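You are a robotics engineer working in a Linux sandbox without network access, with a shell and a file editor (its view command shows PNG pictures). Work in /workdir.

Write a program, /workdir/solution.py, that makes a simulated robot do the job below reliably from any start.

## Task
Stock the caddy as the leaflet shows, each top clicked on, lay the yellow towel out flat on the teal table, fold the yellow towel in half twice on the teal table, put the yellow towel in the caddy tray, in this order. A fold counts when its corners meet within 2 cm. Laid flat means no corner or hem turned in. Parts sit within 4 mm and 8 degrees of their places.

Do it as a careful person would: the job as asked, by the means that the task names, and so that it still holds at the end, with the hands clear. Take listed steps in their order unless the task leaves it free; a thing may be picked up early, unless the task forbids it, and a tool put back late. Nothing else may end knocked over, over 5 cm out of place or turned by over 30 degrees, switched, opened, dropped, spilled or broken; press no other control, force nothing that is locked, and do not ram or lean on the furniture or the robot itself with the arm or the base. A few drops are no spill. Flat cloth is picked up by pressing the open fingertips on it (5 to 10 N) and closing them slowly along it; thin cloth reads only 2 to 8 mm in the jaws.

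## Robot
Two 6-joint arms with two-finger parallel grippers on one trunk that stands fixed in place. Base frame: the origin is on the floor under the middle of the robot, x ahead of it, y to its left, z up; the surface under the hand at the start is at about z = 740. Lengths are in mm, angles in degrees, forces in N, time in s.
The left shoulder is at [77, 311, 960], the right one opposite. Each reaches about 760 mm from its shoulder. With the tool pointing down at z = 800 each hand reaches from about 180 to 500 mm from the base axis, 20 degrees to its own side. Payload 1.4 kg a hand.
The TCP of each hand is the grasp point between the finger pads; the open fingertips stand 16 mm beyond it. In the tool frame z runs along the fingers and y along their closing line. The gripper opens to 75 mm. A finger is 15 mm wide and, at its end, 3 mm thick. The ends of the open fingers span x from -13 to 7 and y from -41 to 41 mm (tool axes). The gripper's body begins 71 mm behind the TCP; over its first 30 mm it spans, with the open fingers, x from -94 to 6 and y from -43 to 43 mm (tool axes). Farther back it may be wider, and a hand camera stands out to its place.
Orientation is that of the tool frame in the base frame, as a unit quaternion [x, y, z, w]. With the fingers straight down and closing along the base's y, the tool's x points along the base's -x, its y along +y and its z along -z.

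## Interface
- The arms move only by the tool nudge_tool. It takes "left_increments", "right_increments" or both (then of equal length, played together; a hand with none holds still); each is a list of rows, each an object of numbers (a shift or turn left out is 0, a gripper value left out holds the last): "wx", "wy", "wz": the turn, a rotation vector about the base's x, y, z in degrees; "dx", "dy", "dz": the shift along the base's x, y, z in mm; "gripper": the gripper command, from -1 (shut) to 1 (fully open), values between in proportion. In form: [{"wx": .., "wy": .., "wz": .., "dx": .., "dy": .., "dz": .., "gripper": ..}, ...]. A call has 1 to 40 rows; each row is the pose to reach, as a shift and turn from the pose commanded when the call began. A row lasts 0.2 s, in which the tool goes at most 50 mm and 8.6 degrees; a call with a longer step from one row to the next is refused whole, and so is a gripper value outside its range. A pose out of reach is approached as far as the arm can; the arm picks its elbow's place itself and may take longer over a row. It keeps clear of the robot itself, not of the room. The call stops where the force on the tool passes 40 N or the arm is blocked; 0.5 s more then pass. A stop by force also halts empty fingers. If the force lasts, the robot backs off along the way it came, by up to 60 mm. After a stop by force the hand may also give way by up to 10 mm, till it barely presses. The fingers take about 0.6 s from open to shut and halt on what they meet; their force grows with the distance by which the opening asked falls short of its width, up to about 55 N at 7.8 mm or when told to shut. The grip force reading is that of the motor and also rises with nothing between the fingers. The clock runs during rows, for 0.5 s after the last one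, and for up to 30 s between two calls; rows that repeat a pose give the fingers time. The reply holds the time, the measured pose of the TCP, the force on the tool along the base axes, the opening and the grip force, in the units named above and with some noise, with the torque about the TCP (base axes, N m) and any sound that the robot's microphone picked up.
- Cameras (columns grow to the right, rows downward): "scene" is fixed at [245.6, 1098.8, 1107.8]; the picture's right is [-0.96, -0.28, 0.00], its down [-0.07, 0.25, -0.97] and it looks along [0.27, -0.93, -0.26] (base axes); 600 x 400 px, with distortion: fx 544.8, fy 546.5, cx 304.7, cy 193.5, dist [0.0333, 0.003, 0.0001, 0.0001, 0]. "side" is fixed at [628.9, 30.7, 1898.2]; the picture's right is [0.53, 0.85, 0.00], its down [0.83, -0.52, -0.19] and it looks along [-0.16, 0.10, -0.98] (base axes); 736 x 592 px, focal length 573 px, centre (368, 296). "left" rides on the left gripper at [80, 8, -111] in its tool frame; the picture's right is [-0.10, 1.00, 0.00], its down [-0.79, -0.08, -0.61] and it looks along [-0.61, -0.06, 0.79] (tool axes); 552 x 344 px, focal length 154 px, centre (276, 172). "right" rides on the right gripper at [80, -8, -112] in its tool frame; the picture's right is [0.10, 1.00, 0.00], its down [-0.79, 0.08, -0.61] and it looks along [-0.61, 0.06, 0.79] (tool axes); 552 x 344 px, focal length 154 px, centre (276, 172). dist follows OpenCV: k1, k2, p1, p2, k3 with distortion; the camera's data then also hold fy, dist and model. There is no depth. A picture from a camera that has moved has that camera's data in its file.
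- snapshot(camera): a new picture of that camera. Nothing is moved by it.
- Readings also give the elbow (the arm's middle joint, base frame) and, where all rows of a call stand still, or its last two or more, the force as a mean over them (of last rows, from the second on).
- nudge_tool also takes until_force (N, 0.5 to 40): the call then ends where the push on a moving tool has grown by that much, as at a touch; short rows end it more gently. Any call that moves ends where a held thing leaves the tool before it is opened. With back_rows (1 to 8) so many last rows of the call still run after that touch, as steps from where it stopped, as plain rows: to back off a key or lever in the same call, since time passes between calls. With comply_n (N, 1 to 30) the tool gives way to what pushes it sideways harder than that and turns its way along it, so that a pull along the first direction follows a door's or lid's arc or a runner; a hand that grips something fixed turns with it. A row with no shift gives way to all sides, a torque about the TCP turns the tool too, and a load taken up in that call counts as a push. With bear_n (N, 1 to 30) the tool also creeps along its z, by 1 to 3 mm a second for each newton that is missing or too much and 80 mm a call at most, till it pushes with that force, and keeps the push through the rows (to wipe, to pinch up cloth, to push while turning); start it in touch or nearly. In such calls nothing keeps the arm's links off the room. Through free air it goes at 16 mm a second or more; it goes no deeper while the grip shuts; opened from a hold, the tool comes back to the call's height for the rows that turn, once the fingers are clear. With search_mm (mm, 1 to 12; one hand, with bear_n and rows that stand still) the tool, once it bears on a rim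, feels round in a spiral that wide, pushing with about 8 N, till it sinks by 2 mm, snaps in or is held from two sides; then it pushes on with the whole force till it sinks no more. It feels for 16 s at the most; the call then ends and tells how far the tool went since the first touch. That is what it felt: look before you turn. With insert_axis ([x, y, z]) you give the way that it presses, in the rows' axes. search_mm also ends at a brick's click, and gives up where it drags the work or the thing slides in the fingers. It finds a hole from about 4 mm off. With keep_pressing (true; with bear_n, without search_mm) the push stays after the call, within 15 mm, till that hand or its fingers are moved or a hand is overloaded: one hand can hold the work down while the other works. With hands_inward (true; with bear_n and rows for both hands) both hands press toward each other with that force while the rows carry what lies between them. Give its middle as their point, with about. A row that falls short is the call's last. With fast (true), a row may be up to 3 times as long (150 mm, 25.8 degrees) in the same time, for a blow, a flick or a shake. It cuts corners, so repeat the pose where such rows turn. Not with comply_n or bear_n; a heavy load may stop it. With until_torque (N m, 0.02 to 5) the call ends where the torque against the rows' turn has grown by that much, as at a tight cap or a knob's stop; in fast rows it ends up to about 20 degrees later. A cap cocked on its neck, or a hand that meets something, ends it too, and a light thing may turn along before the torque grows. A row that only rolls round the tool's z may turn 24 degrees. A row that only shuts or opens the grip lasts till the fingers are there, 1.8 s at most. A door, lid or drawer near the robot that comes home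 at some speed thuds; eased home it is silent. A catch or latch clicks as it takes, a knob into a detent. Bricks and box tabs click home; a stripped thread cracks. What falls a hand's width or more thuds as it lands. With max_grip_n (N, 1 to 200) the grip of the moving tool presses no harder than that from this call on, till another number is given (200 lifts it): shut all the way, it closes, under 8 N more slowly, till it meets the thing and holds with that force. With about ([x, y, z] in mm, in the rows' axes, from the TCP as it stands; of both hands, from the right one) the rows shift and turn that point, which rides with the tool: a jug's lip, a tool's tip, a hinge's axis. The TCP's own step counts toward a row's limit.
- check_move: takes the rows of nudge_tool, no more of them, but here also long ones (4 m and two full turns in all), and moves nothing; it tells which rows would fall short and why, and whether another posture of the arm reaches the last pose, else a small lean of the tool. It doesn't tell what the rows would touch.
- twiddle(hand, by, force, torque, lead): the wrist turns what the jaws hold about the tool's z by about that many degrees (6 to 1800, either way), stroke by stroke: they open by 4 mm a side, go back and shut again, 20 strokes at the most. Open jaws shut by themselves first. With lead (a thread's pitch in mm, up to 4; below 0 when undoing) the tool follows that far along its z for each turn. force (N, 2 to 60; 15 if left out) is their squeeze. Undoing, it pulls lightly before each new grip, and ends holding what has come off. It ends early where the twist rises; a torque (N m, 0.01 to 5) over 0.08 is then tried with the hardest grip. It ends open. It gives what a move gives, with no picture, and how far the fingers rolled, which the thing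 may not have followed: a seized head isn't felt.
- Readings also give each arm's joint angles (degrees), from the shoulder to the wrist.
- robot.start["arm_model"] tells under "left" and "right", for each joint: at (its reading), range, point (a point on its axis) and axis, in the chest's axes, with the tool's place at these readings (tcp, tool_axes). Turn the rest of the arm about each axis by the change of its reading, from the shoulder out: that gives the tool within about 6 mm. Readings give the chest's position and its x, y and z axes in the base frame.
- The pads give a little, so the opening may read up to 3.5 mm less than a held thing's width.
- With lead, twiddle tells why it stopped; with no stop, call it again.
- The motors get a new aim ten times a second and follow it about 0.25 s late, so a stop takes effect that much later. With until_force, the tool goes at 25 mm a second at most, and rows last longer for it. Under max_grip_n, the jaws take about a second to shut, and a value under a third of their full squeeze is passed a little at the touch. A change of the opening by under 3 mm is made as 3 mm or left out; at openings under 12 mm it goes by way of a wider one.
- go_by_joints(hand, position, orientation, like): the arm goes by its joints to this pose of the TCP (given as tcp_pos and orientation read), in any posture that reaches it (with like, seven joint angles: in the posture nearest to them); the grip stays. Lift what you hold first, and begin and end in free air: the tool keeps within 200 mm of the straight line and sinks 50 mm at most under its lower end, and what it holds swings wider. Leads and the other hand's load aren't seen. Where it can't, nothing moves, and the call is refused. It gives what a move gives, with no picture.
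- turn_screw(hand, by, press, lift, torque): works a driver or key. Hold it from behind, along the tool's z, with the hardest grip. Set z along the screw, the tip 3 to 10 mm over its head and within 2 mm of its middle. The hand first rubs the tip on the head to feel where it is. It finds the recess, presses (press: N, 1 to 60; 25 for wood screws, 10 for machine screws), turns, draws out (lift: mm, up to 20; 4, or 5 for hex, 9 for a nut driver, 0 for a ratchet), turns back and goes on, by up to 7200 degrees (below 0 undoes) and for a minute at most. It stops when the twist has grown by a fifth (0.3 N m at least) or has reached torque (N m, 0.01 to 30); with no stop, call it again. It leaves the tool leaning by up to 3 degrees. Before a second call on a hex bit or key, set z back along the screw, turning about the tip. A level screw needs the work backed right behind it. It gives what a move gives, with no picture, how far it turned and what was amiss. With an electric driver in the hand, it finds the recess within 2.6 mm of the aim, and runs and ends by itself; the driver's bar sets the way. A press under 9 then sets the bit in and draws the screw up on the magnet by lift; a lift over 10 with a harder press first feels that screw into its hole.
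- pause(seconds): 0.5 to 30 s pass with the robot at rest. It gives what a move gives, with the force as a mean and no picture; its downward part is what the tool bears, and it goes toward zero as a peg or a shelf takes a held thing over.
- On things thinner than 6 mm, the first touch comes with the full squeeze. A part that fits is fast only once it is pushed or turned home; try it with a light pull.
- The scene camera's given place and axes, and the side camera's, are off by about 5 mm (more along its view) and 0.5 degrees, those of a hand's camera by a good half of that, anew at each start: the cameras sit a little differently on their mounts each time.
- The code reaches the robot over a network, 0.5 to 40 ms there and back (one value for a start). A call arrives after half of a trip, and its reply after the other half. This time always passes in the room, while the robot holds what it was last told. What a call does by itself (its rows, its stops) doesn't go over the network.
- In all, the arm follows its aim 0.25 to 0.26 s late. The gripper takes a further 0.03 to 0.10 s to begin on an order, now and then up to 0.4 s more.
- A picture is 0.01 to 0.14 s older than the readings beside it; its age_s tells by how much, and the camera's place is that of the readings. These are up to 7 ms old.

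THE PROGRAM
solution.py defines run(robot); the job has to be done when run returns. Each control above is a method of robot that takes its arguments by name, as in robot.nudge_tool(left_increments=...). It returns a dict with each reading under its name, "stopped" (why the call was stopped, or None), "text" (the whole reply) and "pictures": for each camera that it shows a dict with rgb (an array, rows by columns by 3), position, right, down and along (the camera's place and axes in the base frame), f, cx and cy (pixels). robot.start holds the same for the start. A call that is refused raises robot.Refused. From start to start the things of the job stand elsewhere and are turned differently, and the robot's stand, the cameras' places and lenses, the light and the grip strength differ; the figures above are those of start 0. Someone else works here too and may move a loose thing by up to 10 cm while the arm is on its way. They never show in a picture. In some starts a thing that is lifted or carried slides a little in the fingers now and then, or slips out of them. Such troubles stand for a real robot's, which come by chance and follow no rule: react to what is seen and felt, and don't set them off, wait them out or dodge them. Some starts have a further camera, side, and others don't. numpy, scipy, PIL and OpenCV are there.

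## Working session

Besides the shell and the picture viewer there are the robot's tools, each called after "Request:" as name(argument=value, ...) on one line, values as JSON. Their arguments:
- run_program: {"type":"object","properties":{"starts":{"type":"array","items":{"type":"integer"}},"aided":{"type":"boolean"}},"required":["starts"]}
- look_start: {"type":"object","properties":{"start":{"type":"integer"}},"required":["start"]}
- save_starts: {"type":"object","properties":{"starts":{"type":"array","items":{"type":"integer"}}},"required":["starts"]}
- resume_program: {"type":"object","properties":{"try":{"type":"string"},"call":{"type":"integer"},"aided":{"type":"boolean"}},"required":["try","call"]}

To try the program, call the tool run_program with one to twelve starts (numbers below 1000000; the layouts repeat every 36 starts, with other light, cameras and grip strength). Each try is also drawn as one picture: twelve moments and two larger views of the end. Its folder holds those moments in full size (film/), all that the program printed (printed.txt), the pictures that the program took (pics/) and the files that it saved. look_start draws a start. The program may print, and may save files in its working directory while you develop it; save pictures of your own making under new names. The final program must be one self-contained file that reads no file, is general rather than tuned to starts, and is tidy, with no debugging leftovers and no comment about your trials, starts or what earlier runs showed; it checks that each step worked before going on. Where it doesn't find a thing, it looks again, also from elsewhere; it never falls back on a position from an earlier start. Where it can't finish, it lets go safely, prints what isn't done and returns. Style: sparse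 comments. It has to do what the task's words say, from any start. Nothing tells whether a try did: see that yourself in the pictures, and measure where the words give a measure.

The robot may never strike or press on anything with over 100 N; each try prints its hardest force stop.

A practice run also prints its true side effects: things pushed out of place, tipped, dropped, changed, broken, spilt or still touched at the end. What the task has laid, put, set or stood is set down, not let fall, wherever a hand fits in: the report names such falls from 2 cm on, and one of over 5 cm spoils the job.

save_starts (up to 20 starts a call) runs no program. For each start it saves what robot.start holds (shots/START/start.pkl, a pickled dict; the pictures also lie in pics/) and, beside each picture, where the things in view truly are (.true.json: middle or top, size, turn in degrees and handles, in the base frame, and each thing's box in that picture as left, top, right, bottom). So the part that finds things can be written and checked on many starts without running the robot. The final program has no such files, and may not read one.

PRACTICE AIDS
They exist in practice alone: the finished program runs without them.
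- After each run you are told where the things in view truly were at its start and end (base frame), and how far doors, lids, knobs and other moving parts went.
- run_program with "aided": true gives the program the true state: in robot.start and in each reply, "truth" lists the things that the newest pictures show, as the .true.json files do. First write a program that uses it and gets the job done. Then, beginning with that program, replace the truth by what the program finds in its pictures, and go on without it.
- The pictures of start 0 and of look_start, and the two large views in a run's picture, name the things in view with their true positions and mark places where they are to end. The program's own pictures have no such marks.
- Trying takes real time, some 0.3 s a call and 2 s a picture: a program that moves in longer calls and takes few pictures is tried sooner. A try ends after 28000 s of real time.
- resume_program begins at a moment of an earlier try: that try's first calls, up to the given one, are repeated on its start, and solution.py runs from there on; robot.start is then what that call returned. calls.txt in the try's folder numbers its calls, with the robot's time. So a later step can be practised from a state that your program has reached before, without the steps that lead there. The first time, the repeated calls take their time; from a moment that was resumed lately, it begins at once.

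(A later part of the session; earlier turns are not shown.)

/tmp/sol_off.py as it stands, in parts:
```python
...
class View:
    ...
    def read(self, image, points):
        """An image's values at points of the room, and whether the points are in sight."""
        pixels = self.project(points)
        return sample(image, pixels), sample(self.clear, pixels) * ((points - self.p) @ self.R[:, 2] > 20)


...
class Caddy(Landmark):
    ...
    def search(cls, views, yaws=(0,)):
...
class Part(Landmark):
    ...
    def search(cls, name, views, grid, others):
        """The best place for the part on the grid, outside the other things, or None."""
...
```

```bash
cd /workdir; cat src/h_shape.py src/i_towel.py
```

```text
def sharpness(rays):
    """How finely a camera resolves the table at the ends of these rays; 1 from 300 mm straight above."""
    return -300 * rays[..., 2] / (rays ** 2).sum(-1)


class Shape:
    """The towel's outline on the table, pieced together from several views."""

    SIDE = 332.0
    STEP = 2.0

    def __init__(self, views, grid, height=6.5):
        self.grid, points = grid, grid.points(height)
        total, weight, bare = 0.0, 1e-4, 0.0
        for view in views:
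            warm = np.clip(0.5 + 2.5 * (np.exp(view.red) - np.exp(view.blue) - 0.1), 0, 1)
            known = cv2.dilate(np.maximum(view.teal, view.cloth()), disc(1))
            values, seen = view.read(np.dstack([warm * known, known, cv2.erode(view.teal, disc(2))]), points)
            under, sure = view.read(np.dstack([warm * known, known]), grid.points(1))
            trust = seen * sharpness(points - view.p) ** 4
            cloth = np.minimum(values[..., 0], 1 - sure * (under[..., 1] - under[..., 0]))
            total, weight = total + trust * cloth, weight + trust * values[..., 1]
            bare = np.maximum(bare, values[..., 2] * (trust > 0.01))
        self.known = weight > 0.01
        self.cover = blur(total / weight * (1 - bare) * self.known, 0.7)
        count, labels, stats, _ = cv2.connectedComponentsWithStats(np.uint8(self.cover > 0.5))
        self.mask = np.zeros(labels.shape, np.uint8)
        self.area, self.outline = 0.0, np.zeros((0, 2))
        if count > 1:
            contours = cv2.findContours(np.uint8(labels == 1 + np.argmax(stats[1:, 4])), cv2.RETR_EXTERNAL,
                                        cv2.CHAIN_APPROX_NONE)[0]
            cv2.drawContours(self.mask, contours, 0, 1, -1)
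            self.area = self.mask.sum() * grid.step ** 2
        if self.area > 1500:
            self.outline = self.trace(contours[0][:, 0, ::-1] * grid.step + grid.low)

    @property
    def centre(self):
        return self.grid.xy[self.mask > 0].mean(0).astype(float)

    def hidden(self):
        """The points of the outline beyond which nothing was seen."""
        sure = cv2.erode(np.float32(self.known), disc(3), borderValue=0)
        return self.outline[sample(sure, self.grid.cells(self.outline) + 0.5) < 0.5]

    def agrees(self, view, xy):
        """Whether a new view shows the towel round that place as it was."""
        points = self.grid.points(3)[norm(self.grid.xy - xy, axis=2) < 110]
        inside = sample(blur(self.mask, 3), self.grid.cells(points[:, :2]) + 0.5)
        (teal, seen), cloth = view.read(view.teal, points), view.read(view.cloth(), points)[0]
        shares = [(seen * part * wrong).sum() / ((seen * part).sum() + 50)
                  for part, wrong in ((inside > 0.95, teal), (inside < 0.05, cloth))]
        note("agrees", np.array(shares) * 100)  #dev
        return shares[0] < 0.1 and shares[1] < 0.3

    def trace(self, cells):
        """The outline, anticlockwise and evenly spaced."""
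        if cv2.contourArea(np.float32(cells), True) < 0:
            cells = cells[::-1]
        smooth = sum(np.roll(cells, k, 0) for k in range(-2, 3)) / 5
        along = unit(np.roll(smooth, -1, 0) - np.roll(smooth, 1, 0))
        outward = np.c_[along[:, 1], -along[:, 0]]
        offsets = np.arange(-4, 5.1, 0.5)
        cover = sample(self.cover, self.grid.cells(smooth[:, None] + offsets[:, None] * outward[:, None]) + 0.5)
        points = smooth + (offsets[0] - 0.25 + 0.5 * (cover > 0.5).sum(1))[:, None] * outward
        points = np.r_[points, points[:1]]
        length = np.r_[0, np.cumsum(norm(np.diff(points, axis=0), axis=1))]
        stations = np.arange(0, length[-1], self.STEP)
        return np.c_[np.interp(stations, length, points[:, 0]), np.interp(stations, length, points[:, 1])]

    def run(self, index, way, longest=340.0):
        """The line along which the outline leaves a corner, and how far it keeps to a line."""
        points = self.outline[(index + way * np.arange(3, int(longest / self.STEP))) % len(self.outline)]
        centre = points[:14].mean(0)
        along = np.linalg.svd(points[:14] - centre)[2][0]
        along *= np.sign(along @ (points[13] - points[0]))
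        count = 14
        while count < len(points):
            chord = unit(points[count] - points[0])
            if np.abs((points[:count] - points[0]) @ [chord[1], -chord[0]]).max() > 2.5 + 0.05 * count:
                break
            count += 1
        return centre, along, self.STEP * (count + 2)

    def corners(self, widest=140.0):
        """The outline's convex corners, anticlockwise."""
        points, found = self.outline, []
        ahead, behind = (unit(np.roll(points, k, 0) - points) for k in (-10, 10))
        angles = np.degrees(np.arctan2(cross(ahead, behind), (ahead * behind).sum(1))) % 360
        least = np.min([np.roll(angles, k) for k in range(-10, 11)], axis=0)
        for index in np.nonzero((angles <= least) & (angles < widest))[0]:
            (a, onward, first), (b, back, second) = self.run(index, 1), self.run(index, -1)
            meet = a + onward * cross(b - a, back) / max(cross(onward, back), 0.1)
            found.append(Corner(meet if norm(meet - points[index]) < 7 else points[index], (onward, back),
                                (first, second), norm(meet - points[index]), index))
        return found

    def quad(self):
        """The four corners that span most of the outline."""
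        quads = itertools.combinations(self.corners(), 4)
        return max(quads, key=lambda quad: cv2.contourArea(np.float32([c.xy for c in quad])), default=None)

    def box(self):
        """The corners of the least rectangle round the outline."""
        points = cv2.boxPoints(cv2.minAreaRect(np.float32(self.outline))).astype(float) if len(self.outline) else []
        return [Corner(points[k - 1], unit(points[[k, k - 2]] - points[k - 1])) for k in range(len(points))]

    def measure(self):
        """The quad, its sides' lengths and how far the outline strays from it."""
        quad = self.quad()
        if quad is None:
            return None, np.zeros(4), np.inf
        points = np.array([corner.xy for corner in quad])
        polygon = np.float32(points)
        stray = max(abs(cv2.pointPolygonTest(polygon, tuple(point), True)) for point in self.outline)
        return quad, norm(np.roll(points, -1, 0) - points, axis=1), stray


class Corner:
    """A corner of the outline, with its two edges, how far they run straight and how much it is rounded off."""

    def __init__(self, xy, edges, lengths=(0, 0), blunt=0.0, index=0):
        self.xy, self.edges, self.lengths, self.blunt, self.index = xy, edges, lengths, blunt, index
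        self.inward = unit(edges[0] + edges[1])
        self.angle = np.degrees(np.arccos(np.clip(edges[0] @ edges[1], -1, 1)))

    @property
    def bite(self):
        """How deep to pinch it: a clean corner needs little, and then comes out of the jaws without creases."""
        return 29.0 if self.likeness > 0.6 and min(self.lengths) > 70 else 36.0

    @property
    def likeness(self):
        """How much it looks like one of the towel's own corners, from 0 to 1."""
        return np.exp(-((self.angle - 88) / 28) ** 2) * (0.6 + 0.4 * min(*self.lengths, 150) / 150)


def tip_of(R):
    """The way from the TCP to the lowest part of the fingertips."""
    x = np.clip(-1.5 - 40 * R[2, 0], -8, 5)
    return np.r_[(R @ [x, 0, TIP])[:2], min((R @ [edge, 0, TIP])[2] for edge in (-8, 5))]


def tip_pose(xy, height, R):
    return at_height(xy, height) - tip_of(R), R


def toward(R, way):
    """The jaws' closing line on the table, in the sense of that way, and shortened where it runs across it."""
    closing = unit(R[:2, 1])
    return closing * np.clip(2 * closing @ way, -1, 1)


class Grip:
    """A pinch at the cloth's rim: the outer finger sweeps the rim against the inner one, which stays at the anchor.

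    On a pile of layers the hand leans by the pile's height, so that the outer finger still reaches the table.
    At a level over the table it doesn't press, and takes only what lies higher.
    """

    PRESS = 7.0

    def __init__(self, corner, yaw, tilt, bite, pile=0.0, level=0.0):
        self.corner, self.yaw, self.tilt, self.pile, self.level = corner, yaw, tilt, pile, level
        self.way, self.aligned = toward(attitude(yaw), corner.inward), abs(heading(yaw + 90) @ corner.inward)
        self.bite = bite if self.aligned > 0.85 else max(bite, 34.0)
        gap = self.bite + 7
        self.opening = np.hypot(gap, pile)
        self.xy = corner.xy + (self.bite - gap / 2) * corner.inward
        self.anchor = self.xy + gap / 2 * self.way

    def at(self, xy, level=None):
        return Grip(Corner(xy, self.corner.edges), self.yaw, self.tilt, self.bite, self.pile, level or self.level)

    def attitude(self, lean):
        return swung(attitude(self.yaw, self.tilt), unit(self.way), lean)

    def pose(self, height=0.0, opening=None):
        """The tool's pose at that opening, with the outer fingertip at that height."""
        opening = self.opening if opening is None else opening
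        lean = np.degrees(np.arcsin(self.pile / max(opening, 19)))
        across, rise = heading(lean)
        height += self.level + (opening / 2 + 3) * rise
        return tip_pose(self.anchor - opening / 2 * across * self.way, height, self.attitude(lean))

    def steps(self):
        """Presses and shuts. On a pile the push helps the outer finger over the table, and eases off under the rim."""
        push = np.r_[0.22 * self.pile * self.way, -self.PRESS] * (self.level == 0)
        steps = [Step(*self.pose(), pace=4), Step(*self.pose(), force=push * UP, rows=3), Step(*self.pose(), force=push * UP, rows=2)]
        for width, ease in zip([*np.linspace(self.opening, 13, 5)[1:], 0.0], (0, 0.01, 0.03, 0.05, 0.06)):
            steps.append(Step(*self.pose(0, width), width, (1 - ease * self.pile) * push, rows=1 + (width > 0)))
        return steps


class Handler:
    """Looks at the towel, pinches it, carries it and lets it go."""

    def __init__(self, cell):
        self.cell, self.scene, self.rig = cell, cell.scene, cell.rig
        self.left, self.right = cell.arms
        self.shape, self.views = None, []
        self.last = self.scene.towel.corners.mean(0) if self.scene.towel else self.scene.caddy.xy - [0, 500]

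    def outlook(self, arm, points, known, sides, other):
        """The free pose from which the camera shows most of what isn't known of the points, and what it adds."""
        (shift, axes), options = arm.model.eye(), []
        for dx, dy, height in itertools.product((-240, -170, -100, -30), sides, (200, 270)):
            spot = np.maximum(points[:, :2].mean(0) + [dx, dy * arm.sign], [215, -700])
            for turned, tilt in itertools.product(range(-90, 91, 30), (-18, 0, 18, 36)):
                p, R = at_height(spot, height), attitude(arm.radial(spot) + turned, tilt)
                rays = points - p - R @ shift
                u, v, depth = (rays @ R @ axes).T
                sight = (abs(u) < 1.65 * depth) & (abs(v) < depth) & ((abs(u) > 0.75 * depth) | (v < -0.22 * depth))
                gain = sight * ~Trunk.hides(p + R @ shift, rays) * sharpness(rays) ** 2
                options.append((np.exp(-4 * (known + gain)).mean() + abs(turned) / 3000, p, R, gain))
        for _, p, R, gain in sorted(options, key=lambda option: option[0])[:200]:
            if (arm.model.reaches(p, R, 50) and clearance([(p, R)], OPEN, self.scene.obstacles()) > 25
                    and all(apart(arm.model.body(p, R), body) > 50 for body in other)):
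                return (p, R), gain
        return None, 0.0

    def views_of(self, xy, sides=(130, 220)):
        """New views of these places on the table, by both hands where they can."""
        points, goals, known = np.c_[xy, np.full(len(xy), TABLE)], {}, 0.0
        first = self.cell.nearest_arm(xy.mean(0))
        for arm in (first, self.cell.other(first)):
            goal, gain = self.outlook(arm, points, known, sides, [hand.model.body(*goals[hand]) for hand in goals])
            known = known + gain
            if goal:
                goals[arm] = goal
            else:
                self.cell.park(arm)
        if goals:
            self.cell.go_together(goals)
        return [self.snap(arm) for arm in goals]

    def snap(self, arm):
        view = arm.snap()
        self.scene.register(view)
        return view

    def look(self, reach=200):
        """Finds the towel's whole outline."""
        home = self.scene.caddy.xy - [0, 380]
        for xy in (self.last, home, home - [0, 300], home + [150, -150], self.last):
            grid = Grid(xy - 400, xy + 400, 2)
            self.views = self.views_of(xy + Grid((-reach, -reach), (reach + 1, reach + 1), reach / 4).xy.reshape(-1, 2))
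            for more in range(3, -1, -1):
                shape = Shape(self.views, grid)
                if shape.area < 6000 or self.scene.caddy.local(at_height(shape.centre, 0))[1] > -Caddy.HALF[1]:
                    break
                self.shape, self.last, self.scene.towel = shape, shape.centre, Heap(shape.outline)
                hidden = shape.hidden()
                hidden = hidden[hidden[:, 0] > self.cell.near_edge() + 8]
                if len(hidden) < 8 or not more:
                    show(self, "shape")  #dev
                    return shape
                beyond = hidden[::3] + 50 * unit(hidden[::3] - shape.centre)
                self.views += self.views_of(np.r_[hidden[::3], beyond], (-100, 0, 130, 220))
        raise Failure("the towel is not to be found")

    def grips(self, arm, corner, bite, least=0.0, wanted=None, pile=0.0, tilts=(0, 10, 18, 25, 31, 37, 43)):
        """Ways to pinch a corner, as (cost, grip), the cheapest first."""
        radial, found = arm.radial(corner.xy), []
        obstacles = self.scene.obstacles(self.scene.towel)
        if corner.xy[0] < self.cell.near_edge() + 6:
            return []
        for yaw in bearing(corner.inward) + np.arange(0, 360, 15):
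            turned, options = wrap(yaw - radial), []
            for tilt in tilts if abs(turned) < 100 and Grip(corner, yaw, 0, bite).aligned >= least else ():
                grip = Grip(corner, radial + turned, tilt, bite, pile)
                bend = arm.model.bend(*grip.pose())
                room = bend > 24 and min(clearance([grip.pose()], grip.opening, obstacles), clearance(
                    [arm.model.command(*grip.pose(), -grip.PRESS * UP)], grip.opening, [Trunk], table=False) - 7)
                if room > 5:
                    options.append((0.4 * abs(tilt - tilts[0]) + 0.8 * max(52 - bend, 0) + 0.3 * max(25 - room, 0), grip))
                    if bend > 52:
                        break
            if options:
                cost, grip = min(options, key=lambda option: option[0])
                twist = 0 if wanted is None else max(abs(wrap(yaw - wanted)) - 55, 0) / 4
                found.append((cost + abs(turned) / 25 + 25 * max(0.93 - grip.aligned, 0) + twist, grip))
        return sorted(found, key=lambda item: item[0])

    def pair(self, corners, wanted):
        """The best grips of both hands on two corners, and their cost."""
        options = [[(cost, grip, np.vstack([arm.model.body(*grip.pose(height, 0)) for height in (0, 70)]))
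                    for cost, grip in self.grips(arm, corner, corner.bite, 0.8 * (corner.angle > 125), wanted)]
                   for arm, corner in zip(self.cell.arms, corners)]
        for left, right in sorted(itertools.product(*options), key=lambda two: two[0][0] + two[1][0]):
            if apart(left[2], right[2]) > 50:
                return left[0] + right[0], {self.left: left[1], self.right: right[1]}
        return np.inf, None

    def approach(self, grips, refine=None):
        """Brings the open fingers over the grips and looks again. Returns the grips as they are then, or None."""
        goals = {arm: arm.raised(*grip.pose(), TABLE + 100, 0) for arm, grip in grips.items()}
        if None in goals.values() or self.cell.go_together(goals):
            return None
        views = [self.snap(arm) for arm in grips]
        if not all(self.shape.agrees(view, grip.xy) for view, grip in zip(views, grips.values())):
            return None
        shape = Shape(self.views + views, self.shape.grid)
        corners = refine(shape) if refine else shape.corners(165)
        for arm, grip in grips.items():
            nearest = min(corners, key=lambda corner: norm(corner.xy - grip.corner.xy), default=grip.corner)
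            note("take", arm.side, "yaw", int(grip.yaw), "tilt", grip.tilt, "al", grip.aligned, "bite", grip.bite, grip.corner.xy, "moved", nearest.xy - grip.corner.xy, "angle", int(nearest.angle), true_corner(self, nearest.xy))  #dev
            grips[arm] = grip.at(nearest.xy) if norm(nearest.xy - grip.corner.xy) < 25 else grip
            arm.trust_readings()
        self.rig.move({arm: [Step(*goals[arm], grip.opening), Step(*grip.pose(14 + grip.pile), pace=14)]
                       for arm, grip in grips.items()})
        return grips

    def shut(self, grips):
        """Pinches the cloth and lifts it a little; tells whether it is held."""
        for arm in grips:
            arm.trust_readings()
        self.rig.move({arm: grip.steps() for arm, grip in grips.items()}, rest=2)
        note("shut", [(arm.width, arm.pose()[0] - grip.pose(0, 0)[0], arm.force[2]) for arm, grip in grips.items()])  #dev
        self.rig.move({arm: [Step(*grip.pose(0, 0), 0.0, rows=2), Step(*grip.pose(14, 0), pace=7)] for arm, grip in grips.items()})
        held(self, grips, "taken")  #dev
        if self.holds(grips):
            return True
        self.let_go({arm: -grip.corner.inward for arm, grip in grips.items()})
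        return False

    def take(self, grips, refine=None):
        """Returns the grips as they were made, or None with the hands empty."""
        grips = self.approach(grips, refine)
        return grips if grips and self.shut(grips) else None

    def take_one(self, arm, options, refine=None):
        self.cell.park(self.cell.other(arm))
        grips = options and self.take({arm: options[0][1]}, refine)
        return grips[arm] if grips else None

    @staticmethod
    def holds(arms):
        return all(arm.width > 0.8 for arm in arms)

    def posture(self, arm, xy, height, yaw):
        """The most upright pose that has the fingertips there without stretching the arm."""
        radial, options = arm.radial(xy), []
        upright = attitude(radial + np.clip(wrap(yaw - radial), -104, 104))
        for swing in range(0, int(min(47 + height / 6, 85)), 3):
            pose = tip_pose(xy, height, arm.swung(upright, xy, swing))
            options.append((min(arm.model.bend(*pose), 48), swing, pose))
            if options[-1][0] == 48:
                break
        note("UNREACHED", arm.side, xy, height) if max(option[0] for option in options) < 20 else None  #dev
        return max(options, key=lambda option: option[:2])[2]

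    def room(self, poses, opening=34.0):
        return clearance(poses, opening, self.scene.obstacles(self.scene.towel))

    def course(self, arm, places):
        """Poses through (xy, height, yaw) places, with the hand turned aside where it would come near something."""
        options = []
        for aside in (0, 25, -25, 50, -50):
            poses = [self.posture(arm, xy, height, yaw + aside * min(2.5 * (k + 1) / len(places), 1))
                     for k, (xy, height, yaw) in enumerate(places)]
            options.append((self.room(poses) - abs(aside) / 10, poses))
            if self.room(poses) > 20:
                break
        note("course", arm.side, [round(option[0]) for option in options]) if len(options) > 1 else None  #dev
        return max(options, key=lambda option: option[0])[1]

    def carry(self, courses, pace=22.0, rest=1):
        """Takes the hands through their poses; tells whether the cloth is still held."""
        stopped = self.rig.move({arm: [Step(*pose, pace=pace) for pose in poses] for arm, poses in courses.items()}, rest)
        return self.holds(courses) and not stopped

    def steer(self, paths, pace=22.0, rest=1):
        return self.carry({arm: self.course(arm, places) for arm, places in paths.items()}, pace, rest)

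    def tip(self, arm):
        p, R = arm.pose()
        return p + tip_of(R)

    def let_go(self, ways, stroke=0.0, opening=32.0):
        """Opens with the inner finger at rest; that finger then strokes the rim flat, the way the rim points."""
        plans = {}
        for arm, way in ways.items():
            p, R = arm.pose()
            arm.trust_readings()
            opened = p + np.r_[(opening - arm.width) / 2 * toward(R, way), 1 + opening / 2 * abs(R[2, 1])]
            end = opened + np.r_[stroke * way, 0]
            plans[arm] = [Step(opened, R, opening), Step(opened, R), Step(end, R, pace=6), Step(end + 22 * UP, R, pace=8),
                          Step(*(arm.raised(end, R, end[2] + 70, 0) or (end + 40 * UP, R)), pace=20)]
        self.rig.move(plans, rest=0)

    def slip_off(self, arm, way, slope=0.35, opening=40.0):
        """Lets go with a leaning hand: the upper finger opens, and the lower one is drawn out that way."""
        p, R = arm.pose()
        arm.trust_readings()
        opened = p + (opening - arm.width) / 2 * R[:, 1] * np.sign(R[2, 1])
        out = opened + 32 * np.r_[way, slope]
        arm.move(Step(opened, R, opening, rows=3), Step(opened, R), Step(out, R, pace=6), Step(out + 60 * UP, R, pace=15), rest=0)

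    def abandon(self, arms):
        """Lowers what is still held onto the table, and lets go."""
        note("ABANDON", [(arm.side, arm.width) for arm in arms])  #dev
        for arm in [arm for arm in arms if self.holds([arm])]:
            tip, yaw = self.tip(arm), bearing(arm.pose()[1][:, 1]) - 90
            xy = np.array([max(tip[0], self.cell.near_edge() + 150), min(tip[1], self.scene.caddy.xy[1] - 280)])
            self.cell.park(self.cell.other(arm)) if not self.holds([self.cell.other(arm)]) else None
            self.steer({arm: [(xy, max(tip[2] - TABLE, 30), yaw), (xy + [60, 0], 25, yaw)]})
            self.let_go({arm: heading(0)})
            self.last = xy
        shut = {arm: heading(0) for arm in arms if arm.asked < 20}
        if shut:
            self.let_go(shut)
```

```bash
cd /workdir; cat src/j_fold.py
```

```text
class Folder(Handler):
    """Lays the towel flat, folds it twice and puts it in the tray."""

    def __init__(self, cell):
        super().__init__(cell)
        self.dropped = np.zeros((0, 2))

    def run(self):
        folds, tries = 0, 0
        for count in range(40):
            if count > 8: break  #dev
            checkpoint(self, "pass")  #dev
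            self.look(160 if folds else 200)
            tries += 1
            if self.is_flat() and self.fold_once():
                folds, tries = 1, 0
            elif folds and tries < 6 and self.is_folded(1):
                if not self.draw_aside():
                    folds = 2
                    self.fold_again()
            elif folds == 2 and tries < 9 and self.is_folded(2):
                if self.stow() and self.is_stowed():
                    return
            else:
                if folds: break  #dev
                folds = 0
                if not (self.is_folded(1, 35) or self.is_folded(2, 35)) or not self.peel():
                    self.improve()
        raise Failure("the towel would not come out right")

    def bounds(self):
        """How far left the towel may lie, and the x of its far hem when it is laid out."""
        far = max(self.cell.near_edge() + Shape.SIDE + 24, 600.0)
        limit = min(self.scene.caddy.world([[-113, -148, 0], [113, -148, 0]])[:, 1].min() - 45, 100 - (far - 590) / 2)
        while self.scene.leaflet and self.scene.leaflet.gap(at_height((far - 20, limit), 0)) < 75:
            limit -= 5
        return limit, far

    def is_flat(self):
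        quad, sides, stray = self.shape.measure()
        note("flat?", sides, "stray", stray, "area", self.shape.area / Shape.SIDE ** 2, quad and np.array([c.angle for c in quad]))  #dev
        return np.abs(sides - 328).max() < 18 and stray < 12.5 and self.shape.area > 0.955 * Shape.SIDE ** 2

    def is_folded(self, folds, slack=0):
        """Whether the outline is that of the towel folded so often; layers that miss each other make it larger."""
        box = np.array([corner.xy for corner in self.shape.box()])
        sides = np.sort(norm(box[:2] - box[1:3], axis=1))
        note("folded?", folds, sides, "fill %.3f" % (self.shape.area / sides.prod())) if not slack else None  #dev
        slack += 14  #dev
        return (np.abs(sides - ((168, 334) if folds == 1 else (168, 173))) < 13 + slack).all() and (
            self.shape.area > (0.92 - slack / 300) * sides.prod())

    def promise(self, a, b):
        """How likely two corners of the outline are the ends of one hem, and a hem that wasn't just tried."""
        count, distance = len(self.shape.outline), norm(a.xy - b.xy)
        rim = Shape.STEP * min((a.index - b.index) % count, (b.index - a.index) % count)
        straight = np.exp(-((distance - Shape.SIDE) / 20) ** 2 - ((rim - distance) / 20) ** 2)
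        again = all((norm(self.dropped - corner.xy, axis=1) < 70).any() for corner in (a, b))
        return (a.likeness + b.likeness + 0.8 * min(distance / Shape.SIDE, 1) + straight * a.likeness * b.likeness
                - max(rim - Shape.SIDE - 30, 0) / 150 - max(distance - Shape.SIDE - 15, 0) / 40 - 0.8 * again)

    def improve(self):
        shape, (limit, far) = self.shape, self.bounds()
        corners = shape.corners(160)
        pairs = sorted(((self.promise(*two), two) for two in itertools.combinations(corners, 2)
                        if norm(two[0].xy - two[1].xy) > 120), key=lambda item: -item[0])
        shift = np.array([far - 170 - shape.centre[0], limit - shape.outline[:, 1].max()])
        options = []
        for promise, two in pairs[:6]:
            if options and promise < max(option[0] for option in options):
                break
            left, right = sorted(two, key=lambda corner: -corner.xy[1])
            if left.xy[1] - right.xy[1] > max(0.34 * norm(left.xy - right.xy), 90):
                cost, grips = self.pair((left, right), bearing(left.xy - right.xy) - 90)
                note("pair", promise, left.xy, right.xy, cost)  #dev
                if grips:
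                    options.append((promise - cost / 100 - 0.15 * (not self.trails(grips)), grips))
        merit, grips = max(options, key=lambda option: option[0], default=(-9, None))
        self.dropped = np.zeros((0, 2))
        if grips and merit > pairs[0][0] - 0.6:
            self.hang_out(grips)
        elif norm(shift) > 60:
            self.drag(sorted(corners, key=lambda corner: 0.5 * max(corner.angle - 100, 0) - corner.xy @ unit(shift)), shift)
        elif grips:
            self.hang_out(grips)
        else:
            arm, grip = self.take_any(sorted(corners, key=lambda corner: -corner.likeness))
            if grip:
                self.spill(arm, grip)

    def take_any(self, corners, shift=0.0):
        """Pinches the first of these corners that a hand reaches."""
        for corner in corners:
            options = [(cost + norm(corner.xy + shift - arm.model.base[:2]) / 20, arm, grip) for arm in self.cell.arms
                       for cost, grip in self.grips(arm, corner, corner.bite, 0.8 * (corner.angle > 125))[:1]]
            if options:
                cost, arm, grip = min(options, key=lambda option: option[0])
                return arm, self.take_one(arm, [(cost, grip)])
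        raise Failure("the towel is out of reach")

    def drag(self, corners, shift):
        arm, grip = self.take_any(corners, shift)
        note("drag", arm.side, grip and grip.xy, shift)  #dev
        if grip:
            end = grip.xy + shift
            self.steer({arm: [(xy, 18, grip.yaw) for xy in line(grip.anchor, end, 5)[1:]] + [(end, 7, grip.yaw)]})
            self.let_go({arm: -grip.corner.inward})
            self.last = self.last + shift

    def peel(self):
        """Opens a folded towel: skims it lower and lower till the uppermost corner is caught, and hangs it by that."""
        corner = self.loose_corner(self.shape)
        options = self.grips(self.right, corner, 40, 0.6)
        for level in (22, 16, 9, 5)[2 * (self.shape.area > 0.4 * Shape.SIDE ** 2):]:
            note("peel", level)  #dev
            grip = self.take_one(self.right, [(cost, grip.at(corner.xy, level)) for cost, grip in options[:1]])
            if grip:
                self.spill(self.right, grip)
                return True
        return False

    def spill(self, arm, grip):
        """Lifts the towel with one hand till it hangs free, and trails it down onto the table."""
        limit, far = self.bounds()
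        start, end = np.array([(far - 200, limit - 165 - 110 * arm.sign), (far - 200, limit - 165 + 130 * arm.sign)])
        places = [(grip.xy, 200), (grip.xy, 350), (grip.xy, 460), (start, 460), (start, 350)]
        places += [(xy, height) for xy, height in zip(line(start, end, 5)[1:], (260, 170, 80, 8))]
        if self.steer({arm: [(xy, height, grip.yaw) for xy, height in places]}):
            self.let_go({arm: unit(end - start)}, 15)
        else:
            self.abandon([arm])
        self.last = (start + end) / 2

    def trails(self, grips):
        """Whether the cloth lies on the robot's side of the hands, once these are side by side."""
        left, right = grips[self.left].corner, grips[self.right].corner
        return cross(left.xy - right.xy, left.inward + right.inward) > 0

    def hang_out(self, grips):
        """Lifts the towel with both hands, draws it taut between them and drags it down onto the table."""
        grips = self.take(grips)
        if grips is None:
            return
        left, right = grips[self.left].anchor, grips[self.right].anchor
        middle, span, across = (left + right) / 2, norm(left - right), bearing(left - right)
        turned, (limit, far) = wrap(90 - across), self.bounds()

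        def places(stations):
            return {arm: [(np.array(centre) + arm.sign * width / 2 * heading(across + share * turned), height,
                           grips[arm].yaw + share * turned) for centre, width, height, share in stations] for arm in grips}

        top = np.array([far - 290, limit - Shape.SIDE / 2])
        rise = [(middle + t * (top - middle), span, height, t) for t, height in ((0, 60), (0.25, 170), (0.6, 290), (1, 370))]
        good = self.steer(places(rise), 28)
        for _ in range(9):
            if not good:
                break
            asked = span + 22
            top[1] = limit - 20 - max(asked, 290) / 2
            good = self.steer(places([(top, asked, 370, 1)]), 12, 2)
            span = norm(self.tip(self.left) - self.tip(self.right))
            if span < asked - 9:
                break
        note("stretch", asked, span, self.left.force, self.right.force) if good else None  #dev
        held(self, grips, "taut")  #dev
        y, drop = top[1], 325 if span < 360 else 255
        way = 1 if span < 360 and self.trails(grips) else -1
        start, end = (max(far - 410, 215), far - 22) if way > 0 else (far - 270 + drop, far - 305)
        stations = [((start, y), span, drop + 12, 1)]
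        stations += [((x, y), span, height, 1) for x, height in line((start, drop + 12), (end - 35 * way, 25), 7)[1:]]
        note("lay", way, start, end)  #dev
        if good and self.steer(places(stations[:1]), 22, 3) and self.steer(places(stations[1:] + [((end, y), span, 7, 1)]), 20):
            held(self, grips, "laid")  #dev
            self.dropped = np.array([self.tip(arm)[:2] for arm in grips])
            self.let_go({arm: unit(np.array([way * (span < 360), arm.sign])) for arm in grips}, 18)
            self.last = np.array([end - way * drop * 0.45, y])
        else:
            self.abandon(grips)

    @staticmethod
    def arch(rim, anchor, goal, height):
        """The way of a fold that lays the rim onto the goal, and the fingertips' path as (progress, xy, height)."""
        way = unit(goal - rim)
        end = anchor + 2 * ((rim + goal) / 2 - anchor) @ way * way
        apex = 0.42 * norm(end - anchor)
        return way, [(t, anchor + t * (end - anchor), max(rise * apex, height))
                     for t, rise in ((0.1, 0.3), (0.3, 0.72), (0.45, 1), (0.55, 1), (0.75, 0.65), (0.95, 0.25), (1, 0))]

    def turn_over(self, arm, grip, goal):
        """The poses that fold a gripped corner onto the goal, and the way that corner then points."""
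        way, path = self.arch(grip.corner.xy, grip.anchor, goal, 10)
        twist, options = 2 * wrap(bearing(way) - grip.yaw - 90, 180), []
        for share in (1, 0.75, 0.5, 0.25, 0):
            poses = [self.posture(arm, xy, height, grip.yaw + share * twist * min(1.2 * t, 1)) for t, xy, height in path]
            options.append((min(self.room(poses[4:]), 22), share, poses))
            if options[-1][0] == 22:
                break
        note("arch", arm.side, "twist", twist, share, 0, "end", path[-1][1])  #dev
        return max(options)[2], 2 * (grip.corner.inward @ way) * way - grip.corner.inward

    def fold_once(self):
        """Folds the far hem onto the near one. Returns False where the towel doesn't lie right for that.

        The upper half is laid a little to the left, as it will be the inner one of the second fold.
        """
        quad = self.shape.quad()
        k = int(np.argmax([quad[k].xy[0] + quad[k - 1].xy[0] for k in range(4)]))
        far, near = (quad[k], quad[k - 1]), np.array([quad[k - 3].xy, quad[k - 2].xy])
        yaw = bearing(far[0].xy - far[1].xy) - 90
        grips = self.pair(far, yaw)[1]
        note("fold plans", yaw, bool(grips), near[:, 0] - self.cell.near_edge())  #dev
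        if not grips or abs(yaw) > 15 or near[:, 0].min() < max(self.cell.near_edge() + 8, 230):
            return False
        if self.take(grips):
            arches = {arm: self.turn_over(arm, grips[arm], goal + [-6, 6]) for arm, goal in zip(grips, near)}
            if self.carry({arm: poses for arm, (poses, _) in arches.items()}, 16):
                held(self, grips, "over")  #dev
                self.let_go({arm: way for arm, (_, way) in arches.items()})
                self.last = (self.last + near.mean(0)) / 2
            else:
                self.abandon(grips)
        return True

    @staticmethod
    def ends(shape, aside=0.0):
        """Places on the right and on the left end of the strip, so far from their middles toward its far side."""
        box = shape.box()
        middles = sorted(((a.xy + b.xy) / 2 for a, b in zip(box, box[1:] + box[:1])), key=lambda xy: xy[1])[::3]
        across = heading(bearing(middles[1] - middles[0]) - 90)
        return [Corner(xy + aside * across, [heading(bearing(across) + way * k) for k in (1, 179)])
                for xy, way in zip(middles, (1, -1))]

    def take_end(self, aside):
        options = self.grips(self.right, self.ends(self.shape, aside)[0], 44, 0.99, pile=4.5, tilts=(10, 18, 25, 0))
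        return self.take_one(self.right, options, lambda shape: self.ends(shape, aside))

    def draw_aside(self):
        """Draws the strip to where the hands have room for the second fold. Returns False where it lies there."""
        right, left = self.ends(self.shape)
        shift = np.array([395, min(self.scene.caddy.xy[1] - 295, -148)]) - left.xy
        if shift[1] > -18:
            return False
        shift[0] = np.clip(shift[0], shift[1] / 2, -shift[1] / 2)
        grip = self.take_end(np.clip(120 * cross(left.inward, shift) / (left.inward @ shift), -48, 48))
        note("aside", left.xy, shift, bearing(right.inward))  #dev
        if grip:
            self.last = self.last + shift
            if self.carry({self.right: [tip_pose(grip.anchor + t * shift, 12, grip.attitude(14 + 16 * t)) for t in (0.3, 0.6, 1)]}, 18):
                self.slip_off(self.right, left.inward, opening=32)
            else:
                self.abandon([self.right])
        return True

    def fold_again(self):
        """Folds the strip's right end onto its left one.

        The hand holds it nearer to the loose corners, which would else flop over; the crease is stiffer.
        """
        checkpoint(self, "fold again")  #dev
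        arm, goal = self.right, self.ends(self.shape, -25)[1].xy
        grip = self.take_end(-25)
        if grip is None:
            return
        way, path = self.arch(grip.anchor - 29 * grip.corner.inward, grip.anchor, goal, 13)
        poses = [tip_pose(xy, height, grip.attitude(14 - 59 * min(1.2 * t, 1))) for t, xy, height in path]
        note("bends", [int(arm.model.bend(*pose)) for pose in poses], self.room(poses), "goal", goal, "end", path[-1][1])  #dev
        if not self.carry({arm: poses}, 14):
            return self.abandon([arm])
        held(self, [arm], "over")  #dev
        self.slip_off(arm, way)
        self.last = goal - Shape.SIDE / 4 * way

    @staticmethod
    def loose_corner(shape):
        return max(shape.box(), key=lambda corner: corner.xy[1] - corner.xy[0])

    def into_tray(self, tilt):
        """Poses that lay a towel which hangs by its corner along a diagonal of the tray, and that diagonal."""
        caddy, options = self.scene.caddy, []
        for diagonal, first, last in itertools.product((-135, 135, 45), (15, 0, 30), (35, 25)):
            way = heading(diagonal + np.degrees(caddy.pose[2]))
            R = attitude(wrap(bearing(way) + 90, 180), tilt)
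            poses = [tip_pose(caddy.world(Caddy.TRAY)[:2] + shift * way, height, swung(R, -way, first + t * (last - first)))
                     for shift, height, t in ((-108, 275, 0), (-108, 205, 0), (-54, 192, 0.3), (6, 156, 0.6), (42, 112, 0.85),
                                              (62, 62, 1), (71, 24, 1))]
            bends = [self.left.model.bend(*pose) for pose in poses]
            if min(bends) > 25 and self.room(poses, 12) > 3:
                options.append((min(*bends, 55) - max(*bends, 140) + last / 3 - len(options) / 10, poses, way))
        if not options:
            raise Failure("the tray is out of reach")
        return max(options, key=lambda option: option[0])[1:]

    def stow(self):
        """Lifts the folded towel by its four corners, so that they stay together, and lays it into the tray.

        Returns whether it was lifted.
        """
        checkpoint(self, "stow")  #dev
        arm = self.left
        options = self.grips(arm, self.loose_corner(self.shape), 52, 0.99, pile=12, tilts=(20, 28, 12))
        grip = self.take_one(arm, options, Shape.box)
        if grip is None:
            return False
        lift = [tip_pose(grip.anchor + shift, height, grip.attitude(lean))
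                for shift, height, lean in (((8, -8), 70, 38), ((15, -5), 150, 32), ((15, 40), 230, 30))]
        p, R = self.into_tray(max(grip.tilt, 20))[0][0]
        lift += [self.posture(arm, (x, y), 325, yaw)
                 for x, y, yaw in line([*grip.anchor + [15, 70], grip.yaw], [*p[:2], bearing(R[:, 1]) - 90], 8)]
        if not self.carry({arm: lift + [(p, R)]}, 20, 3):
            self.abandon([arm])
            return True
        self.cell.recheck_caddy(self.snap(arm))
        held(self, [arm], "carried")  #dev
        down, way = self.into_tray(max(grip.tilt, 20))
        note("bends", [int(arm.model.bend(*pose)) for pose in lift + down], self.room(down, 12), bearing(way))  #dev
        self.carry({arm: down}, 14)
        held(self, [arm], "in tray")  #dev
        self.slip_off(arm, way, 1.0)
        return True

    def on_caddy(self):
        """The places on the caddy that the towel covers, counted from the tray's middle, and the area there."""
        caddy = self.scene.caddy
        tray = caddy.world(Caddy.TRAY)[:2]
        self.cell.park(self.right)
        self.views = []
        for shift, turned in (((-20, -10), 0), ((0, 30), -30)):
            pose = self.cell.vantage(self.left, tray + shift, 200, turned)
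            if pose and not self.cell.go(self.left, *pose, OPEN):
                self.views.append(self.snap(self.left))
        grid = Grid(tray - 220, tray + 220, 3)
        yellow, seen = grid.average(self.views, lambda view: view.shade("yellow"), 30, 0.02)
        covered = cv2.morphologyEx(np.uint8((yellow > 0.5 * seen) & (seen > 0.5)), cv2.MORPH_OPEN, disc(2)) > 0
        self.last = tray; show(self, "end")  #dev
        return (caddy.local(grid.points(0)[covered]) - Caddy.TRAY)[:, :2], covered.sum() * grid.step ** 2

    def is_stowed(self):
        """Whether the towel lies folded in the tray. Where it lies there otherwise, it is taken out again."""
        for _ in range(3):
            places, area = self.on_caddy()
            aside = np.abs(places).max(1, initial=0)
            note("stowed?", area ** 0.5, np.percentile(places, [1, 99], axis=0).T if area else "")  #dev
            if 140 ** 2 < area < 198 ** 2 and np.mean(aside < 116) > 0.97:
                return True
            return True  #dev
            if np.sum(aside < 65) < 100:
                break
            xy = self.scene.caddy.world(np.r_[np.median(places[aside < 65], axis=0), 0] + Caddy.TRAY)[:2]
            grip = Grip(Corner(xy + [0, 20], (heading(-45), heading(-135))), 0, 20, 45)
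            if not self.cell.go(self.left, *grip.pose(70), grip.opening) and self.shut({self.left: grip}):
                self.spill(self.left, grip)
                break
        return False
```

```bash
cd /workdir; python3 - <<'EOF'
import re,glob
for st in (7,8,9,10,11,14,28,33):
    L=open(f'runs/027_start{st}/notes.txt').read().splitlines()
    i=max(k for k,l in enumerate(L) if 'checkpoint stow' in l)
    print('==',st)
    for l in L[i-3:]:
        if re.search(r'\] (shape|folded|take |taken|carried|in tray|end|stowed|shut)',l):
            l=re.sub(r'array|np\.float64','',l); l=re.sub(r'\s+',' ',l); print(re.sub(r'^\[(\d+) .*?r\]',r'\1',l)[:170])
EOF
```

```text
== 7
264 folded? 1 [168.5 177.7] fill 0.949
264 folded? 2 [168.5 177.7] fill 0.949
267 take left yaw -134 tilt 20 al 1.00 bite 52 [ 291.6 -133.5] moved [-2.8 -0.2] angle 89 true 3 at [ 9.1 -8.3 3. ]
269 shut [(7.7, ([ 1.7, -2.2, 5.3]), (4.6))]
271 taken [('left', 7.7, ([ 326., -170., 12.]))] (317 -159 34) (329 -157 15) (322 -162 19) (325 -167 11)
276 carried [('left', 7.0, ([440., 318., 269.]))] (431 319 292) (427 299 288) (434 313 278) (443 318 272)
278 in tray [('left', 7.0, ([320., 445., 24.]))] (305 450 43) (299 430 41) (313 442 31) (322 446 28)
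283 end (270 483 11) (270 459 32) (286 458 27) (300 443 37) open 0.27 top 56.00 area 0.26 SPREAD 50.00
283 stowed? 166.14 [[-100. 68.]
== 8
385 folded? 1 [169.8 182.1] fill 0.940
385 folded? 2 [169.8 182.1] fill 0.940
388 take left yaw -135 tilt 20 al 1.00 bite 52 [ 326.3 -145.3] moved [-3.1 3.1] angle 90 true 3 at [ 5.4 -3.6 12. ]
390 shut [(8.0, ([ 1.3, -1.9, 5.5]), (4.7))]
392 taken [('left', 8.0, ([ 360., -179., 12.]))] (354 -172 22) (345 -164 37) (357 -177 13) (354 -171 20)
397 carried [('left', 8.0, ([496., 261., 271.]))] (493 262 289) (487 262 302) (499 262 277) (496 262 285)
399 in tray [('left', 8.0, ([374., 394., 23.]))] (367 399 40) (359 401 50) (377 396 30) (371 398 37)
404 end (322 427 19) (321 441 14) (356 401 27) (326 416 28) open 0.26 top 47.00 area 0.26 SPREAD 53.15
404 stowed? 162.47 [[-94.1 71. ]
== 9
319 folded? 1 [174.2 179. ] fill 0.959
319 folded? 2 [174.2 179. ] fill 0.959
322 take left yaw -138 tilt 20 al 1.00 bite 52 [ 296.2 -125.1] moved [-2.9 -2.9] angle 90 true 3 at [ 7.3 -2.7 6. ]
324 shut [(8.5, ([ 1. , -1.8, 4.9]), (4.9))]
326 taken [('left', 8.3, ([ 328., -168., 13.]))] (325 -158 23) (328 -153 24) (316 -158 38) (328 -163 16)
331 carried [('left', 7.9, ([285., 217., 273.]))] (284 219 289) (279 225 290) (291 223 298) (284 216 280)
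333 in tray [('left', 7.9, ([412., 343., 25.]))] (416 349 40) (410 354 41) (424 354 45) (413 344 33)
338 end (429 385 27) (444 390 28) (459 391 11) (414 356 28) open 0.27 top 48.00 area 0.27 SPREAD 57.01
338 stowed? 165.73 [[-73. 97.9]
== 10
262 folded? 1 [167.7 174. ] fill 0.945
262 folded? 2 [167.7 174. ] fill 0.945
265 take left yaw -124 tilt 20 al 1.00 bite 52 [ 297.9 -148.5] moved [-1.5 0.6] angle 90 true 2 at [ 7.8 1. 17. ]
267 shut [(7.8, ([ 1.6, -1.8, 4.1]), (5.2))]
269 taken [('left', 7.8, ([ 339., -178., 11.]))] (336 -177 12) (326 -157 43) (324 -159 37) (334 -167 21)
274 carried [('left', 7.4, ([284., 316., 272.]))] (285 312 274) (275 327 307) (277 320 306) (279 318 283)
276 in tray [('left', 7.4, ([412., 443., 23.]))] (414 439 27) (414 463 54) (415 456 55) (411 448 34)
281 end (415 455 33) (453 492 11) (449 492 17) (423 480 24) open 0.25 top 55.00 area 0.25 SPREAD 53.04
281 stowed? 160.10 [[-61. 98. ]
== 11
258 folded? 1 [171.5 178.8] fill 0.973
258 folded? 2 [171.5 178.8] fill 0.973
261 take left yaw -139 tilt 20 al 1.00 bite 52 [ 322.9 -125.2] moved [-4.2 -1.1] angle 89 true 2 at [ 7.8 -3.7 3. ]
263 shut [(7.0, ([ 1. , -2.6, 4.4]), (4.6))]
265 taken [('left', 6.9, ([ 352., -167., 12.]))] (345 -150 34) (338 -151 42) (355 -163 11) (351 -145 31)
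270 carried [('left', 6.1, ([288., 267., 271.]))] (289 275 297) (295 274 303) (283 265 270) (285 276 298)
272 in tray [('left', 6.1, ([416., 393., 21.]))] (423 407 45) (430 407 48) (411 391 22) (420 409 46)
277 end (441 429 19) (455 433 13) (411 398 29) (424 429 26) open 0.25 top 83.00 area 0.27 SPREAD 56.22
277 stowed? 156.09 [[-70. 76.9]
== 14
278 folded? 1 [168.4 184.6] fill 0.927
278 folded? 2 [168.4 184.6] fill 0.927
281 take left yaw -135 tilt 20 al 1.00 bite 52 [ 319.7 -132.8] moved [-2.6 0.2] angle 90 true 3 at [ 6. -0.5 12. ]
283 shut [(8.5, ([ 2.2, -2.4, 4.8]), (5.2))]
285 taken [('left', 8.5, ([ 354., -171., 11.]))] (343 -157 30) (344 -159 35) (356 -156 10) (351 -163 18)
290 carried [('left', 7.5, ([490., 260., 269.]))] (488 264 294) (481 262 295) (623 201 33) (493 263 281)
292 in tray [('left', 7.5, ([366., 392., 22.]))] (356 401 46) (350 398 44) (619 319 3) (364 396 34)
297 end (341 418 17) (333 426 11) (619 320 3) (346 402 44) open 0.34 top 54.00 area 0.26 SPREAD 305.01
297 stowed? 179.60 [[-85. 155.5]
== 28
296 folded? 1 [169.5 189. ] fill 0.939
296 folded? 2 [169.5 189. ] fill 0.939
299 take left yaw -141 tilt 20 al 1.00 bite 52 [ 322.1 -128.7] moved [-2.2 -1.5] angle 89 true 3 at [ 9.3 -1.4 3. ]
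301 shut [(7.4, ([ 2.8, -3.4, 6.4]), (4.1))]
303 taken [('left', 7.4, ([ 353., -173., 12.]))] (347 -150 5) (353 -162 27) (342 -161 30) (357 -166 11)
308 carried [('left', 7.4, ([555., 313., 267.]))] (686 248 33) (542 313 280) (547 322 287) (553 308 270)
310 in tray [('left', 7.4, ([434., 441., 24.]))] (681 334 8) (420 440 37) (425 450 44) (433 435 28)
315 end (681 333 7) (407 466 11) (412 473 13) (420 446 45) open 0.33 top 51.00 area 0.27 SPREAD 304.57
315 stowed? 177.61 [[-84.8 119.1]
== 33
308 folded? 1 [175.6 177.1] fill 0.947
308 folded? 2 [175.6 177.1] fill 0.947
311 take left yaw -130 tilt 20 al 1.00 bite 52 [ 264.6 -138.8] moved [-1.7 -1.3] angle 89 true 2 at [7. 0.3 3. ]
313 shut [(8.0, ([ 2.8, -3.9, 4.7]), (5.4))]
315 taken [('left', 8.0, ([ 304., -176., 12.]))] (303 -165 25) (297 -167 22) (305 -169 11) (310 -163 10)
320 carried [('left', 6.8, ([492., 316., 268.]))] (487 324 282) (488 311 283) (487 315 269) (511 328 109)
322 in tray [('left', 6.8, ([369., 190., 23.]))] (363 198 34) (362 184 36) (365 191 23) (496 312 29)
327 end (352 184 32) (346 162 21) (347 165 11) (496 313 28) open 0.25 top 68.00 area 0.27 SPREAD 212.84
327 stowed? 163.33 [[-69.9 101. ]
```

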